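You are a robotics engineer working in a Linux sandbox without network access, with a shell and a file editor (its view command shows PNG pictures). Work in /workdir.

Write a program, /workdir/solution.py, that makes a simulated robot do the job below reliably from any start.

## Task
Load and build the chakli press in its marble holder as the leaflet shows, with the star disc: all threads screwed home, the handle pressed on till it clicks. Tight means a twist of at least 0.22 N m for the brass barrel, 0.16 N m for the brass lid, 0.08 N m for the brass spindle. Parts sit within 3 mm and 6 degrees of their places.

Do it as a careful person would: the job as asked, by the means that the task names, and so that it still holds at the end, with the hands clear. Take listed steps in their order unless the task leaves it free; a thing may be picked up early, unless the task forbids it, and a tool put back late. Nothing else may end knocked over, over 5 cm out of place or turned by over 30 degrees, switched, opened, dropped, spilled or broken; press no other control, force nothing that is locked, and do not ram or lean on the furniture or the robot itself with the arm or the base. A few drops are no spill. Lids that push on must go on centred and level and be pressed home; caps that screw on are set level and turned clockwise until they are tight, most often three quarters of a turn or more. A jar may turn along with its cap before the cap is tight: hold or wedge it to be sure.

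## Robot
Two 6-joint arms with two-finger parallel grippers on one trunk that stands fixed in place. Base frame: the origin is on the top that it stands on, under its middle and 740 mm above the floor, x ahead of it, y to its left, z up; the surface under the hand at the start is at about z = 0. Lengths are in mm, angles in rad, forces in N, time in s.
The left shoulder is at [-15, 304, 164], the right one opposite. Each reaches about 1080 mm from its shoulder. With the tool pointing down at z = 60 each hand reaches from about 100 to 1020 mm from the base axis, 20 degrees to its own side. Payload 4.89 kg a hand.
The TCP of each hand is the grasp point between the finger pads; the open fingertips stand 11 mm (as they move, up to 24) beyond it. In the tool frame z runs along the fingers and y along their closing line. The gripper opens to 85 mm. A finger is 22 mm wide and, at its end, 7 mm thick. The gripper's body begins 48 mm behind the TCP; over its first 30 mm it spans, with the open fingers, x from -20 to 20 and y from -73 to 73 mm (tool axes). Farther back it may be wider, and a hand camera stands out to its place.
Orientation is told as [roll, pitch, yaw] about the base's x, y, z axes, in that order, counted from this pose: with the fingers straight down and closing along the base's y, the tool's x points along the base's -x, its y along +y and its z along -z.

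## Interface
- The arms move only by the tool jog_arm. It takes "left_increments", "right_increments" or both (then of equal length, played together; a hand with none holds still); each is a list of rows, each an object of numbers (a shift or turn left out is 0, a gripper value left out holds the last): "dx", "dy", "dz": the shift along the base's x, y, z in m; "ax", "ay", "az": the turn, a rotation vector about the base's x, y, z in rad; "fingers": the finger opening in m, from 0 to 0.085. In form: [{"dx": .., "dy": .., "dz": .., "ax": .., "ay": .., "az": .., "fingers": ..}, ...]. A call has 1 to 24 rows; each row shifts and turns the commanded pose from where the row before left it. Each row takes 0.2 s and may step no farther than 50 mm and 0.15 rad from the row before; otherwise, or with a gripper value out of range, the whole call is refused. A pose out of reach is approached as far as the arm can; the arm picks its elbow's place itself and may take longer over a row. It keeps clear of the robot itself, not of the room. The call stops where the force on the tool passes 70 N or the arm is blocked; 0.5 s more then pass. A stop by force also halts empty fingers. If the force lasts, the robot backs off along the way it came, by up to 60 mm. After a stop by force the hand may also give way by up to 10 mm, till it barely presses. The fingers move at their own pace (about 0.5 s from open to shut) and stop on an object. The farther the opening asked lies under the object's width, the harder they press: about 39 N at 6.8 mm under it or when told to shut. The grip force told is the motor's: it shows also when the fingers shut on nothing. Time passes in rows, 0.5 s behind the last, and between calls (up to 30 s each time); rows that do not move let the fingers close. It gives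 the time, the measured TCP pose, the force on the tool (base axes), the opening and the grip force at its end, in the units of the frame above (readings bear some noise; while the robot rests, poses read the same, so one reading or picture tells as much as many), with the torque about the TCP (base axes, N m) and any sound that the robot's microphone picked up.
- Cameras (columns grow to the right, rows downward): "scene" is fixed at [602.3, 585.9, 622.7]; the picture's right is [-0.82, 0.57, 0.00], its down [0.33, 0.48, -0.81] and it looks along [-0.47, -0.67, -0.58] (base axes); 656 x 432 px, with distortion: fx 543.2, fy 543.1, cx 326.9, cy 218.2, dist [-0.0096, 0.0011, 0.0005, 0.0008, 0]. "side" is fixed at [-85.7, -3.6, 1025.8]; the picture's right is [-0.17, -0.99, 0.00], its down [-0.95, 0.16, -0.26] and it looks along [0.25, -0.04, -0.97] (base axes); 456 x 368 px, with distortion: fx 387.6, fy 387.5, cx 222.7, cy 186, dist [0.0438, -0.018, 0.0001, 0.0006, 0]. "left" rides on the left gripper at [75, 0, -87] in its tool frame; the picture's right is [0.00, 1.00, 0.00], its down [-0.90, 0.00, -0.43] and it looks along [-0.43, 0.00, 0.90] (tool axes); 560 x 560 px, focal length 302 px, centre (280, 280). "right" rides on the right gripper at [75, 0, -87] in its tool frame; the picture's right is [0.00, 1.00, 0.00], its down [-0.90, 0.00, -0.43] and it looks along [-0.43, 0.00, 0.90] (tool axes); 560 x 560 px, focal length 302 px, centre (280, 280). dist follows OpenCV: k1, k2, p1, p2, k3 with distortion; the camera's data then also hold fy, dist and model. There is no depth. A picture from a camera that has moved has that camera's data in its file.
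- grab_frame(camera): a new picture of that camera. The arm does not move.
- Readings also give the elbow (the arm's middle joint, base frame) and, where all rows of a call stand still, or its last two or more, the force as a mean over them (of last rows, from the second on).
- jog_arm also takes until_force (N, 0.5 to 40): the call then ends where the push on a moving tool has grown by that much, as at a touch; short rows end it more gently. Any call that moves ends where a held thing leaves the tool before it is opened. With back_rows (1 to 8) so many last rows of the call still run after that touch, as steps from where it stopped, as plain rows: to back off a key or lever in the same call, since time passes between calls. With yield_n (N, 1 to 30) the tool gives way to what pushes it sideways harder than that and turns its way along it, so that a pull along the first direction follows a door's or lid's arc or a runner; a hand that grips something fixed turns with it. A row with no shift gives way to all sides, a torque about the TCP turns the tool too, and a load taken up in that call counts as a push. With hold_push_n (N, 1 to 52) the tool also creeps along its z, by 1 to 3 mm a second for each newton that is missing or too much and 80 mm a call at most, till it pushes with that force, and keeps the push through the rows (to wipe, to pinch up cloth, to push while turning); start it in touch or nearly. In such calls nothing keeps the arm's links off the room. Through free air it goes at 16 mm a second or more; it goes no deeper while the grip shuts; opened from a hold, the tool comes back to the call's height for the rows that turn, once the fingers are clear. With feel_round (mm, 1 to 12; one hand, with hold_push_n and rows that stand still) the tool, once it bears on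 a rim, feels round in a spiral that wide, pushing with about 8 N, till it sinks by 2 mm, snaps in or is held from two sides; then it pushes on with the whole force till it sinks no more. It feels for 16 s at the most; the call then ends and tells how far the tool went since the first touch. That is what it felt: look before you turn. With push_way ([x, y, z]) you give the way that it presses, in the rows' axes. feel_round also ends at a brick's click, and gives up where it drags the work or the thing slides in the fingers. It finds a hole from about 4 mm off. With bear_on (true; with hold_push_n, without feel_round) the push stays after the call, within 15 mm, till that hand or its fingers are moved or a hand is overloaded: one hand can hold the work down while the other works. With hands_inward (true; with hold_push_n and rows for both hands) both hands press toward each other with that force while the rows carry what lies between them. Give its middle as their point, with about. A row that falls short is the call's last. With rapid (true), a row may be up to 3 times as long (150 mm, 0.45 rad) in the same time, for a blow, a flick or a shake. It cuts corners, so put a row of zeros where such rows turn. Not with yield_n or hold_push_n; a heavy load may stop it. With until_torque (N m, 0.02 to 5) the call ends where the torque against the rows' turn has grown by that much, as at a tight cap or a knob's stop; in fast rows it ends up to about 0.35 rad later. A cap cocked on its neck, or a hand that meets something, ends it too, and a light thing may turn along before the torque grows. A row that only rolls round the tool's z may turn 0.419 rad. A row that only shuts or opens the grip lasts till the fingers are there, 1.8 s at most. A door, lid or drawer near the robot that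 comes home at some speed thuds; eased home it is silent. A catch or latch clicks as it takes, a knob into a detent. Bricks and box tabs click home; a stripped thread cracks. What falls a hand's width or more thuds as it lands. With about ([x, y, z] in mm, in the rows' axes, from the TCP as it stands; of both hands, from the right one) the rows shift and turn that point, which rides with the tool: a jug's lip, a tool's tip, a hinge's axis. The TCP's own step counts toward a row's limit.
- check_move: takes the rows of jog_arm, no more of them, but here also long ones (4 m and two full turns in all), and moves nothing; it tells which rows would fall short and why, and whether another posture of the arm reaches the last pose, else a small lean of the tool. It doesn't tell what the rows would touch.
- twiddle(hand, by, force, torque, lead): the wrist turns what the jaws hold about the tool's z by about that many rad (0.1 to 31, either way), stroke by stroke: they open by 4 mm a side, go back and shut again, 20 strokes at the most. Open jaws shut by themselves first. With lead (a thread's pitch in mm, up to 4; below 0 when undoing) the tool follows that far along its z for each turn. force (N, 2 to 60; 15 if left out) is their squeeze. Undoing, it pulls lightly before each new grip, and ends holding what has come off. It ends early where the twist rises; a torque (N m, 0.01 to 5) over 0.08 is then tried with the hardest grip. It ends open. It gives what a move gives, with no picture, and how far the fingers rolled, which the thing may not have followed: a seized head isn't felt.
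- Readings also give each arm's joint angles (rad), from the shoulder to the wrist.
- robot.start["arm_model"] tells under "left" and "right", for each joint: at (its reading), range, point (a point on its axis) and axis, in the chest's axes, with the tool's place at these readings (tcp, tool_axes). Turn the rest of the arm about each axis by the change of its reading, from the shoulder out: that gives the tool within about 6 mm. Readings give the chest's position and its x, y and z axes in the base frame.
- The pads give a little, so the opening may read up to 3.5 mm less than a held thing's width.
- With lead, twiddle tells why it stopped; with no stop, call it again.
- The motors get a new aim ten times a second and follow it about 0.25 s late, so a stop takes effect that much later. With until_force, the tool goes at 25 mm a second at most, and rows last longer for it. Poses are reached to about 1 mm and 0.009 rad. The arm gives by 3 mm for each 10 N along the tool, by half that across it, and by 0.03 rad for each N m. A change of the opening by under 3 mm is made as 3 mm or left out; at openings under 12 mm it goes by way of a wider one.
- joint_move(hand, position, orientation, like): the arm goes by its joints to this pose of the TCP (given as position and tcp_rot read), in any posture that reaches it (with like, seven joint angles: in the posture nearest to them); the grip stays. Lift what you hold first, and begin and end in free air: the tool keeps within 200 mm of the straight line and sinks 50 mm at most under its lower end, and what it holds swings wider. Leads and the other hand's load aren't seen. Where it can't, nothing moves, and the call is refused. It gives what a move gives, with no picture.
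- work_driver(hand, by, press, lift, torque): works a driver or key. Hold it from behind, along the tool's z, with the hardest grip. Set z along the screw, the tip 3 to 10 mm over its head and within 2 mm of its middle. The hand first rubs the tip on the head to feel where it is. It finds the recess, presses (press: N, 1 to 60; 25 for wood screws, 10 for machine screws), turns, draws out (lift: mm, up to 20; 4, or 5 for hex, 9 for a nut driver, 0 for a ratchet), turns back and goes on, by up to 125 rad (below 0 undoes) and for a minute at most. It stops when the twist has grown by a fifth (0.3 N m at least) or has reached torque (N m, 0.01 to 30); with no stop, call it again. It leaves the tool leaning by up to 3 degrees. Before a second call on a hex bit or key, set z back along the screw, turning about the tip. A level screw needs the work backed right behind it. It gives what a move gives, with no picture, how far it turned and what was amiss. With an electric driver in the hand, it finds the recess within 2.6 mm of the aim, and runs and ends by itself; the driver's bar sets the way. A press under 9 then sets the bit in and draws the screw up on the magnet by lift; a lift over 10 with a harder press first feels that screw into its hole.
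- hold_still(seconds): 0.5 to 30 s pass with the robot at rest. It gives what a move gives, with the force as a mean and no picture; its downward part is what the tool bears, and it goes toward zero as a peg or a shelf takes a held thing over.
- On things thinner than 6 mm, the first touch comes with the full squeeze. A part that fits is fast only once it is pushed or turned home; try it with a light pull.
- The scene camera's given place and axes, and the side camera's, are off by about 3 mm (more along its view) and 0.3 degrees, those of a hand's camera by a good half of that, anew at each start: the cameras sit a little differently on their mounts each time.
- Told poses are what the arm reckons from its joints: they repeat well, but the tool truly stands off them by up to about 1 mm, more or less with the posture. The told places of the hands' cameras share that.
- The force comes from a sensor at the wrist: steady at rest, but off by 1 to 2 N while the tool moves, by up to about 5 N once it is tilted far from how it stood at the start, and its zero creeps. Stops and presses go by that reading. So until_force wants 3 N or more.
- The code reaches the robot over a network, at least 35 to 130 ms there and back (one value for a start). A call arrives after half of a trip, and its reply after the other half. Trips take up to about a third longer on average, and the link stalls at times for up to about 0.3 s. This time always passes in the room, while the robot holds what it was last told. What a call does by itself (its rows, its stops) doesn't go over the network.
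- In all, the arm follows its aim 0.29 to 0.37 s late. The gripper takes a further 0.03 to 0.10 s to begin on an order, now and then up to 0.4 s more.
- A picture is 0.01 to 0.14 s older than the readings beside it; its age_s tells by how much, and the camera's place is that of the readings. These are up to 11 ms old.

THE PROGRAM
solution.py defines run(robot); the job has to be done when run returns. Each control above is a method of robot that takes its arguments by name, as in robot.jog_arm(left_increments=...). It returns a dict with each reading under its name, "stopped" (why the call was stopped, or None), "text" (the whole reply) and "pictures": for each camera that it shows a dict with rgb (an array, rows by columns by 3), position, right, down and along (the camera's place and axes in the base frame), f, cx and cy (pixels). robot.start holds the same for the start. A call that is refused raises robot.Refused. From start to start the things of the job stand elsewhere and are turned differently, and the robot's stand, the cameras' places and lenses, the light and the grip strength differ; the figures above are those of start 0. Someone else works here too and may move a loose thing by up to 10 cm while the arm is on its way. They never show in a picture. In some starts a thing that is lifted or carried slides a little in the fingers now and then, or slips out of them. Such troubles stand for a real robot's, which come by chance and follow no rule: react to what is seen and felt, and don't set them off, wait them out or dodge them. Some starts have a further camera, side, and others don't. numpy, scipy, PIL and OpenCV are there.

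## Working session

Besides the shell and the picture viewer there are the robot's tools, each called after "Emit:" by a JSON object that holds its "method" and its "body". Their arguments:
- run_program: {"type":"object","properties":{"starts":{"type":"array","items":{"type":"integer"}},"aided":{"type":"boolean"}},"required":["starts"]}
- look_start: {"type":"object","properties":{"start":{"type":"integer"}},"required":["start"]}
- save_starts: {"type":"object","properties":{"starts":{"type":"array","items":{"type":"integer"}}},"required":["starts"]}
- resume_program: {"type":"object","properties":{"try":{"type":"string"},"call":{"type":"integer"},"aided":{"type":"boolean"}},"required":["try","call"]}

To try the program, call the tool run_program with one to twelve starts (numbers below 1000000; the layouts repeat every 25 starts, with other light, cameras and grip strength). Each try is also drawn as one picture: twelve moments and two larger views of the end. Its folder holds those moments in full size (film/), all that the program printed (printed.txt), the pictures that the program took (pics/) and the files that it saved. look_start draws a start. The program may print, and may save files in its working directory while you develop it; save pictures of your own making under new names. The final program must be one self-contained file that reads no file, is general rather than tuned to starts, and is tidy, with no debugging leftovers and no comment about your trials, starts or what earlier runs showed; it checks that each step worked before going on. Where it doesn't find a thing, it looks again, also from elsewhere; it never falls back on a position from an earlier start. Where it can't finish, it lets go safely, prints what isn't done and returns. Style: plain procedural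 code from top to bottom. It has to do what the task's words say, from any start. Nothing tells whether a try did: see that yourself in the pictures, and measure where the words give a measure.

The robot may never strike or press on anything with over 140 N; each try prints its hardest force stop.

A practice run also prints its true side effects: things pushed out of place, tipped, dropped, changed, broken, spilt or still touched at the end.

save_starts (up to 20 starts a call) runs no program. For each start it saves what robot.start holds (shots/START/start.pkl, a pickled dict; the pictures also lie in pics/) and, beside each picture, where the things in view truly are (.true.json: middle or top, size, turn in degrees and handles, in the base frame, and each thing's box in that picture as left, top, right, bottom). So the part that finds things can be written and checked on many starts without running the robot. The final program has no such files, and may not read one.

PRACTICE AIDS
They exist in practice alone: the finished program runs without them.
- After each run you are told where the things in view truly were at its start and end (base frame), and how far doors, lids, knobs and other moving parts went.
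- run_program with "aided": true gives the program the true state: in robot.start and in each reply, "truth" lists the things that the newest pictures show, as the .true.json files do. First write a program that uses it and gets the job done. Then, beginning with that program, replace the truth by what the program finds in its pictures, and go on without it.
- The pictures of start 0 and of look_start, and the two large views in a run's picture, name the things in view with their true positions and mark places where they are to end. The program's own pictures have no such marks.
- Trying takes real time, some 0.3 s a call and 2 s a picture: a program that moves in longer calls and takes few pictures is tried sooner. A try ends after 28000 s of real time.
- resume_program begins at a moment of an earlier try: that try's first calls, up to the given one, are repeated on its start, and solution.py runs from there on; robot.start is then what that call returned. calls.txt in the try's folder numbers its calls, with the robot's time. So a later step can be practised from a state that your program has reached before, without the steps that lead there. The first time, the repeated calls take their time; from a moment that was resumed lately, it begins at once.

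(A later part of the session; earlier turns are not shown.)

```bash
cd /workdir && ls && wc -l src/* && cat build.sh && cat src/a_head.py src/b_move.py
```

```text
bench.py
bench2.py
body.py
build.sh
dv.py
e1.py
e2.py
e3.py
e4.py
e5.py
ed.py
elb.py
fix.pkl
lg.sh
lib0.py
ls_truth.py
mk.sh
mont.py
pics
runs
sh.sh
shots
solution.py
src
src_bak1
src_bak2
start0
t1.py
t2.py
t3.py
t4.py
t5.py
t6.py
t7.py
t8.py
t9.py
tb.py
v
var0.py
var1.py
vds.py
vis0.py
   64 src/a_head.py
  170 src/b_move.py
  204 src/c_see.py
  499 src/d_job.py
   92 src/z_dev.py
 1029 total
#!/bin/bash
cd /workdir/src
if [ "$1" = final ]; then cat a_head.py b_move.py c_see.py d_job.py > ../solution.py; else cat a_head.py b_move.py c_see.py d_job.py z_dev.py > ../solution.py; fi
python3 -m pyflakes ../solution.py 2>/dev/null; python3 -c "import ast;ast.parse(open('../solution.py').read())"
"""Loads and builds the chakli press in its marble holder.

Each part is found with a hand camera by fitting its outline, taken from above, set in place under a force guard
and then checked by touch. A part that has fallen over is first stood up where it came from.
Lengths are in mm, angles in rad, forces in N and twists in N m. A pose is [x, y, z, roll, pitch, yaw].
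"""
import cv2
import numpy as np
from scipy.ndimage import gaussian_filter1d, map_coordinates
from scipy.optimize import least_squares
from scipy.spatial.transform import Rotation


def drum(*circles, corners=48):
    """Corners of a convex upright body, given by its circles as (radius, height)."""
    a = np.arange(corners) * 2 * np.pi / corners
    return np.vstack([np.column_stack([r * np.cos(a), r * np.sin(a), np.full(corners, z)]) for r, z in circles])


def handle_arm(way):
    """Corners of one wooden arm of the handle."""
    return drum((6.4, 10), (9.0, 46), (5, 50), corners=16)[:, [2, 0, 1]] * [way, 1, 1] + [0, 0, 9]


# shape: convex bodies, measured from the middle of the foot. crest: radius and height of a circle that shows from
# above, a hole if the radius is below 0. foot: height where it waits. period: turn after which it looks the same.
# grip: height of the TCP over the foot. lying: where the TCP goes, along and over the axis, if it has fallen over.
# gape, squeeze, width: finger openings before, asked for and in the grip.
# rim, seat, home: height of the foot where it would catch on an edge, where it is let down to, and where it ends.
# pitch, tight, twist: the thread's lead, the twist that counts as tight, and the twist aimed at.
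PARTS = {
    "holder": dict(shape=[drum((70.4, 0), (70.4, 22), corners=120)], crest=(70, 22), foot=0, edge=("pale", 0.012)),
    "socket": dict(shape=[drum((31.5, 22), corners=6)], edge=("dark", 0.03)),
    "ring": dict(shape=[drum((31, 6), (31.1, 18), corners=6)], crest=(-18.1, 1.5), foot=4, period=np.pi / 3,
                 height=18, grip=30, gape=68, squeeze=0, width=54, rim=22, seat=14, home=14),
    "disc": dict(shape=[drum((22.3, 0), (22.3, 2))], crest=(22, 2), foot=14,
                 height=2, grip=18.5, gape=58, squeeze=38, width=44, rim=32, seat=36, home=17),
    "barrel": dict(shape=[drum((22, 0), (22.3, 85))], crest=(22.3, 85), foot=4, lying=(64, 4),
                   height=85, grip=76, gape=62, squeeze=0, width=44.5, rim=32, seat=25, home=19,
                   pitch=2.0, tight=0.22, twist=0.36),
    "dough": dict(shape=[drum((17, 0), (19.2, 3), (19.4, 53), (17, 56))], crest=(19.3, 53), foot=4, lying=(36, 6),
                  height=56, grip=64, gape=56, squeeze=35.5, width=35.5, rim=104, seat=63.5, home=19),
    "piston": dict(shape=[drum((19.6, 0), (19.6, 10)), drum((7.5, 10), (7.5, 24))], crest=(19.3, 10), foot=4,
                   height=24, grip=38, gape=36, squeeze=0, width=16, rim=104, seat=91, home=75),
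    "lid": dict(shape=[drum((26.5, 0), (26.5, 12)), drum((9.5, 12), (9.5, 24))], crest=(26, 12), foot=4,
                height=24, grip=23, gape=67, squeeze=0, width=53, rim=104, seat=100, home=94,
                pitch=2.0, tight=0.16, twist=0.29),
    "spindle": dict(shape=[drum((5.7, 0), (5.7, 59)), drum((12.5, 59), (12.5, 70.5)), drum((4, 70.5), (4, 82))],
                    crest=(12.5, 70.5), foot=4, lying=(75, 11),
                    height=82, grip=76, gape=44, squeeze=0, width=25.5, rim=118, seat=114, home=104,
                    pitch=2.5, tight=0.08, twist=0.17),
    "handle": dict(shape=[drum((10.8, 0), (10.8, 18)), handle_arm(1), handle_arm(-1)], crest=(11, 18), foot=4,
                   period=np.pi, height=18, grip=28, gape=38, squeeze=0, width=22, rim=186, seat=175, home=174),
}
WORK = {"right": ["ring", "disc", "barrel"], "left": ["dough", "piston", "lid", "spindle", "handle"]}
SIDE = {"right": 1, "left": -1}      # each hand works across, at the tray on this side of the holder
USUAL = {"right": np.pi / 2, "left": -np.pi / 2}    # its usual yaw
STROKE = {"right": (3.7, -1.7), "left": (1.5, -3.9)}    # the yaws between which it screws
LENS = np.array([-75.0, 0.0, 87.0])  # the hand camera's place, in the axes of a hand that points down
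UP = np.array([0.0, 0.0, 1.0])

now = {}                             # the newest readings and what has been measured so far


# ---------------------------------------------------------------- moving

def turn_of(angles):
    return Rotation.from_euler("xyz", angles).as_matrix()


def about_z(angle):
    return turn_of([0, 0, angle])


def yaw_of(turn):
    return np.arctan2(turn[1, 0], turn[0, 0])


def wrap(angle, period):
    return (angle + period / 2) % period - period / 2


def level(spot, height, yaw):
    """The pose with the fingers straight down over a spot."""
    return np.r_[spot[:2], height, 0, 0, yaw]


def at_height(pose, height):
    return np.r_[pose[:2], height, pose[3:]]


def tcp(hand):
    return np.array(now["read"][hand + "_position"], float)


def hand_axes(hand):
    """x away from the hand camera, y along the fingers' closing line, z up the fingers."""
    return turn_of(now["read"][hand + "_tcp_rot"])


def wrist_yaw(hand):
    """The tool's yaw, counted on past a half turn as the wrist is wound."""
    joints = now["read"][hand + "_joint angles"]
    wound = SIDE[hand] * (joints[0] - joints[6])
    return wound + wrap(now["read"][hand + "_tcp_rot"][2] - wound, 2 * np.pi)


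def pose_of(hand):
    return np.r_[tcp(hand), now["read"][hand + "_tcp_rot"][:2], wrist_yaw(hand)]


def opening(hand):
    return now["read"][hand + "_width"]


def holds(hand, name):
    return abs(opening(hand) - PARTS[name]["width"]) < 3 and now["read"][hand + "_grip_force"] > 0.35


def push(hand):
    return now["read"][hand + "_ft_force"][2]


def twist(hand):
    return now["read"][hand + "_wrist_torque"][2]


def tip_length(width):
    """How far the fingertips stand beyond the TCP at this opening."""
    return np.interp(width, [0, 14, 26, 39, 44, 54, 70, 85], [24, 24.2, 23.7, 22.5, 21.8, 20.1, 15.8, 11])


def jog(robot, hand, rows, **options):
    """Plays any number of rows. Returns why they were stopped, or None."""
    for first in range(0, len(rows), 24):
        now["read"] = robot.jog_arm(**{hand + "_increments": rows[first:first + 24]}, **options)
        if now["read"]["stopped"]:
            break
    return now["read"]["stopped"]


def set_fingers(robot, hand, width):
    jog(robot, hand, [{"fingers": min(width, 85) / 1000}])


def rows_through(poses):
    turned = Rotation.from_euler("xyz", poses[:, 3:])
    steps = np.hstack([np.diff(poses[:, :3], axis=0) / 1000, (turned[1:] * turned[:-1].inv()).as_rotvec()])
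    return [dict(zip(("dx", "dy", "dz", "ax", "ay", "az"), map(float, step))) for step in steps]


def move(robot, hand, goal, pace=45.0):
    """Goes to a pose in free air, starting and ending softly. True once the hand is there."""
    for _ in range(3):
        way = goal - pose_of(hand)
        count = int(np.pi / 2 * max(np.linalg.norm(way[:3]) / pace, abs(way[3:]).sum() / 0.145)) + 1
        done = (1 - np.cos(np.linspace(0, np.pi, count + 1))) / 2
        if jog(robot, hand, rows_through(pose_of(hand) + np.outer(done, way))):
            return False
        if np.linalg.norm(tcp(hand) - goal[:3]) < 2.5:
            return abs(pose_of(hand) - goal)[3:].max() < 0.04
    return False


def trim(robot, hand, miss):
    """Takes out a small miss in x and y, in whole steps of the arm's finest move."""
    x, y = np.rint(np.clip(miss[:2], -10, 10) / 1.25) * 0.0012
    if x or y:
        jog(robot, hand, [{"dx": x, "dy": y}])


def rise(robot, hand, height):
    """Goes straight up to at least this height."""
    for _ in range(3):
        gap = height - tcp(hand)[2]
        if gap > 3:
            count = int(gap / 25) + 2
            jog(robot, hand, [{"dz": gap / count / 1000}] * count)


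def safe_height():
    """The height from which the fingers and their load clear everything on the table."""
    return max(now["top"], 90) + 45 if now["carry"] is None else now["carry"]


def route_to(hand, goal):
    """The poses that lead to a goal by way of the safe height."""
    poses = [at_height(pose_of(hand), safe_height())] if tcp(hand)[2] < safe_height() - 3 else []
    return poses + ([at_height(goal, safe_height())] if goal[2] < safe_height() - 5 else []) + [goal]


def travel(robot, hand, goal):
    rise(robot, hand, safe_height())
    return all(move(robot, hand, pose) for pose in route_to(hand, goal))


def in_reach(robot, hand, poses):
    """Whether the hand can go through these poses from where it is, with the right elbow clear of the wall."""
    if hand == "right" and min(pose[1] + 200 * turn_of(pose[3:])[1, 2] for pose in poses) < -55:
        return False
    legs = [np.linspace(start, end, 4)[1:] for start, end in zip([pose_of(hand)] + poses, poses)]
    rows = rows_through(np.vstack([pose_of(hand)] + legs))
    return "every row is in reach" in robot.check_move(**{hand + "_increments": rows})["text"]


def roll_to(robot, hand, yaw):
    turn = yaw - wrist_yaw(hand)
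    count = int(abs(turn) / 0.4) + 1
    jog(robot, hand, [{"az": turn / count}] * count)


def sink(robot, hand, height, force=4.0, step=1.0):
    """Goes straight down to this height. True if something is touched on the way."""
    free = push(hand)
    for _ in range(12):
        drop = min(tcp(hand)[2] - height, 24 * step)
        if drop < 0.5:
            break
        count = int(np.ceil(drop / step))
        if jog(robot, hand, [{"dz": -drop / count / 1000}] * count, until_force=force) or push(hand) - free > force:
            return True
    return False


def bring_camera_over(robot, hand, spot, height):
    """Brings the hand camera as nearly straight over a spot as the arm allows."""
    rise(robot, hand, safe_height())
    for share in (1, 0.65, 0.3, 0, -0.5):
        goal = level(spot[:2] - share * (about_z(USUAL[hand]) @ LENS)[:2], height, USUAL[hand])
        if in_reach(robot, hand, [at_height(goal, height + 25), goal]):
            return travel(robot, hand, goal)
    return False
```

```bash
cd /workdir && cat src/c_see.py
```

```text
# ---------------------------------------------------------------- seeing

def camera(picture, fix):
    """A picture's camera, shifted and turned on its mount by the six numbers of fix."""
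    axes = Rotation.from_matrix(np.column_stack([picture["right"], picture["down"], picture["along"]])).as_matrix()
    return dict(eye=np.array(picture["position"]) + axes @ fix[:3], axes=axes @ Rotation.from_rotvec(fix[3:]).as_matrix(),
                focal=picture["f"], middle=np.array([picture["cx"], picture["cy"]]) - 0.5)


def look(robot, hand):
    """A picture of the hand camera, as three shades: warm (brass, dough, wood), pale (marble on green) and dark."""
    picture = robot.grab_frame(camera=hand)["pictures"][hand]
    red, green, blue = cv2.split(cv2.GaussianBlur(np.asarray(picture["rgb"], np.float32), (0, 0), 0.6))
    warm = (red - blue) / (red + blue + 30)
    return dict(camera(picture, now["fix"][hand]), picture=picture, tcp=tcp(hand), hand=hand_axes(hand),
                opening=opening(hand), warm=0.45 * np.tanh((warm - np.median(warm[:380])) / 0.3),
                pale=(red - green) / (red + green + 30), dark=-np.log(red + green + blue + 30))


def project(view, points):
    seen = (points - view["eye"]) @ view["axes"]
    return seen[..., :2] / np.maximum(seen[..., 2:], 1) * view["focal"] + view["middle"]


def shade_at(view, shade, pixels):
    return map_coordinates(view[shade], [pixels[..., 1], pixels[..., 0]], order=1, mode="nearest")


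def in_sight(view, points):
    """Which points lie in the picture and not behind the gripper."""
    pixels = project(view, points)
    x, y, z = np.moveaxis((points - view["tcp"]) @ view["hand"] - LENS, -1, 0)
    ahead, aside, below = np.maximum([x, abs(y), -z], 1e-6)
    enters = np.maximum((-LENS[0] - 12) / ahead, (view["opening"] / 2 + 0.5) / aside)
    leaves = np.minimum((-LENS[0] + 20) / ahead, (LENS[2] + tip_length(view["opening"]) + 1) / below)
    framed = (pixels > 4).all(-1) & (pixels < view["middle"] * [1.98, 1.74]).all(-1)
    return framed & (enters > np.minimum(leaves, 1))


def outline(view, shape, place, turn, cover=()):
    """Points of a shape that lie on its outline in a view, and the outward directions there in the picture."""
    bodies = [body @ turn.T + place for body in shape] + list(cover)
    sides, points, normals = [], [], []
    for body in bodies:
        pixels = project(view, body)
        order = cv2.convexHull(pixels.astype(np.float32), returnPoints=False)[:, 0]
        along = pixels[np.roll(order, -1)] - pixels[order]
        length = np.linalg.norm(along, axis=1) + 1e-9
        normal = along[:, ::-1] * [1, -1] / length[:, None]
        sides.append((normal, (normal * pixels[order]).sum(1)))
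        passed = np.r_[0, np.cumsum(length)]
        marks = np.linspace(0, passed[-1], int(min(passed[-1] / 2, 400)) + 3)[1:-1]
        side = np.searchsorted(passed, marks) - 1
        share = ((marks - passed[side]) / length[side])[:, None]
        points.append(body[order][side] * (1 - share) + body[np.roll(order, -1)][side] * share)
        normals.append(normal[side])
    owner = np.concatenate([np.full(len(some), k) for k, some in enumerate(points)])
    points, normals = np.vstack(points), np.vstack(normals)
    pixels = project(view, points)
    keep = (owner < len(shape)) & in_sight(view, points)
    for k, (normal, offset) in enumerate(sides):
        keep &= (owner == k) | ((pixels @ normal.T - offset).max(1) > 1.5)
    return points[keep], normals[keep]


def hole_outline(view, radius, height, place, turn):
    """The same for the hole in the ring's floor, as far as it shows through the ring's mouth."""
    rim = drum((radius, height), corners=90)
    eye = (view["eye"] - place) @ turn
    rim = rim[np.hypot(*(rim + (eye - rim) * 16.5 / (eye[2] - height))[:, :2].T) < radius + 3.5]
    points = rim @ turn.T + place
    normals = (project(view, points + np.cross(UP, rim) @ turn.T / 100) - project(view, points))[:, ::-1] * [1, -1]
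    keep = in_sight(view, points)
    return points[keep], (normals / np.linalg.norm(normals, axis=1, keepdims=True))[keep]


def edges(view, name, place, turn, reach, cover=()):
    """For each outline point: the point, its direction, how many pixels out the picture's edge lies, and if one does."""
    points, normals = outline(view, PARTS[name]["shape"], place, turn, cover)
    if name == "ring":
        hole = hole_outline(view, *np.abs(PARTS[name]["crest"]), place, turn)
        points, normals = np.vstack([points, hole[0]]), np.vstack([normals, hole[1]])
    shade, least = PARTS[name].get("edge", ("warm", 0.035))
    steps = np.arange(-reach - 2, reach + 2.1, 0.5)
    profile = shade_at(view, shade, project(view, points)[:, None] + steps[:, None] * normals[:, None])
    fall = -2 * gaussian_filter1d(profile, 1.5, axis=1, order=1, mode="nearest")
    row = np.arange(len(points))
    best = 2 + np.argmax((fall * np.exp(-0.5 * (steps / reach) ** 2))[:, 2:-2], axis=1)
    best += np.argmax([fall[row, best - 1], fall[row, best], fall[row, best + 1]], axis=0) - 1
    before, peak, after = fall[row, best - 1], fall[row, best], fall[row, best + 1]
    out = steps[best] + 0.5 * np.clip(0.5 * (before - after) / np.minimum(before - 2 * peak + after, -1e-9), -1, 1)
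    return points, normals, out, peak > least


def fit(views, name, place, turn, slack, frame=np.eye(3), cover=(), reaches=(7, 4, 2, 2)):
    """Shifts and turns a part along the axes of frame, as freely as the six numbers of slack allow, till its outline
    meets the edges in the views, which may lie a little out or in all round.
    Returns its place, its turn and the share of the outline that is met."""
    stiffness = (np.r_[slack, 0.15] + 1e-9) ** -2
    moved, share = np.zeros(7), 0.0
    for reach in reaches:
        slopes, outs, total = [], [], 0
        for view in views:
            points, normals, out, found = edges(view, name, place, turn, reach, cover)
            if found.sum() < 12:
                return place, turn, 0.0
            points, normals = points[found], normals[found]
            ways = [np.broadcast_to(axis, points.shape) for axis in frame.T]
            ways += [np.cross(axis, points - place) for axis in frame.T]
            pixels = project(view, points)
            slope = [((project(view, points + way / 1000) - pixels) * normals).sum(1) * 1000 for way in ways]
            slopes.append(np.column_stack(slope + [np.ones(len(points))]))
            outs.append(out[found] - moved[6])
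            total += max(len(found), 40)
        slope, out, step = np.vstack(slopes), np.concatenate(outs), np.zeros(7)
        for _ in range(6):
            weight = 1 / (1 + ((out - slope @ step) * 3 / reach) ** 2)
            step = np.linalg.solve(slope.T * weight @ slope + np.diag(stiffness), slope.T * weight @ out - moved * stiffness)
        moved += step
        place, turn = place + frame @ step[:3], Rotation.from_rotvec(frame @ step[3:6]).as_matrix() @ turn
        misses = out - slope @ step + moved[6] - np.clip(moved[6], -0.7, 0.7)
        share = (1 / (1 + (misses / 1.3) ** 4)).sum() / total
    return place, turn, share


def likely_places(view, name, turns, inner, outer, height):
    """Where in the work area the view shows the part's colour at the inner marks and not at the outer ones,
    with the marks turned in any of the given ways and laid at this height. Returns (x and y, turn), best first."""
    shade, least = ("pale", 0.035) if name == "holder" else ("warm", 0.12)
    x, y = np.meshgrid(np.arange(-140, 440, 2.0), np.arange(-460, 460, 2.0), indexing="ij")
    plane = np.dstack([x, y, np.full(x.shape, height)])
    flat = np.where(in_sight(view, plane), shade_at(view, shade, project(view, plane)), np.nan).astype(np.float32)
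    votes = np.zeros((len(turns),) + x.shape, np.float32)
    for vote, turn in zip(votes, turns):
        for pair in zip(inner, outer):
            inside, outside = (np.roll(flat, np.rint(-(turn @ mark)[:2] / 2).astype(int), (0, 1)) for mark in pair)
            vote += inside - outside > least
        vote[:] = cv2.GaussianBlur(vote, (0, 0), 1.0)
    places = []
    while len(places) < 6 and votes.max() > 10:
        way, *cell = np.unravel_index(np.argmax(votes), votes.shape)
        spot = np.array([x[tuple(cell)], y[tuple(cell)]])
        places.append((spot, turns[way]))
        votes[:, np.hypot(x - spot[0], y - spot[1]) < 14] = 0
    return places


def standing_guesses(view, name):
    """Places and turns from which to fit a part that stands."""
    part = PARTS[name]
    radius, height = part["crest"]
    inner, outer = (drum((r, 0), corners=40) for r in (radius - 4, radius + 4.5))
    spots = likely_places(view, name, [np.eye(3)], inner, outer, part["foot"] + height)
    return [(np.r_[spot, part["foot"]], about_z(yaw)) for spot, _ in spots for yaw in np.arange(0, part.get("period", 0.1), 0.4)]


def lying_guesses(view, name):
    """The same for a long part that lies on its side."""
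    corners, half = np.vstack(PARTS[name]["shape"]), PARTS[name]["height"] / 2
    along = np.linspace(3 - half, half - 3, 16)
    radii = np.interp(along + half, corners[:, 2], np.hypot(corners[:, 0], corners[:, 1]))
    inner, outer = ([(0, way * (r + out), z) for r, z in zip(radii, along) for way in (1, -1)]
                    + [(0, y * radii[end], way * (half + out)) for way, end in ((-1, 0), (1, -1)) for y in (-0.5, -0.2, 0.2, 0.5)]
                    for out in (-3, 5))
    turns = [turn_of([0, np.pi / 2, yaw]) for yaw in np.arange(30) * np.pi / 15]
    height = radii.max() + 3
    return [(np.r_[spot, height] - half * turn[:, 2], turn) for spot, turn in likely_places(view, name, turns, inner, outer, height)]


def has_star(view, place, turn):
    """Whether the disc at this place has a wide hole in its middle and none farther out."""
    def metal(radii):
        return shade_at(view, "warm", project(view, drum(*[(r, 2) for r in radii], corners=72) @ turn.T + place))
    brass, outer = np.median(metal([18, 19])), metal(range(11, 18))
    return (metal([1, 2, 3]) < 0.7 * brass).mean() > 0.75 and np.percentile(outer, 1.5) > 0.75 * brass


def body_of(name, place, turn):
    return [body @ turn.T + place for body in PARTS[name]["shape"]]


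def lowest_of(name, place, turn):
    return min(place[2], np.vstack(body_of(name, place, turn))[:, 2].min())


def sightings(view, name, cover=(), fallen=False):
    """Where a part may be in a view, as (place, turn, share of the outline met), best first."""
    part = PARTS[name]
    slack = [20, 20, 8, 0, 0, 1 if "period" in part else 0]
    found = [fit([view], name, *guess, slack, cover=cover) for guess in standing_guesses(view, name)]
    if fallen and "lying" in part:
        found += [fit([view], name, *guess, [20, 20, 8, 0.05, 0.05, 0.3], cover=cover) for guess in lying_guesses(view, name)]
    found = [(place, turn, share) for place, turn, share in found if share > (0.4 if fallen else 0.55)
             and -20 < lowest_of(name, place, turn) < 45 and (name != "disc" or has_star(view, place, turn))]
    return sorted(found, key=lambda sighting: -sighting[2])


def socket_yaw(view, middle):
    """The direction of a corner of the holder's socket, which is darker than the marble round it."""
    fits = [fit([view], "socket", middle, about_z(yaw), [0.3, 0.3, 0, 0, 0, 0.3], reaches=(5, 3, 2, 2))
            for yaw in np.arange(8) * np.pi / 24]
    return yaw_of(max(fits, key=lambda found: found[2])[1])
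```

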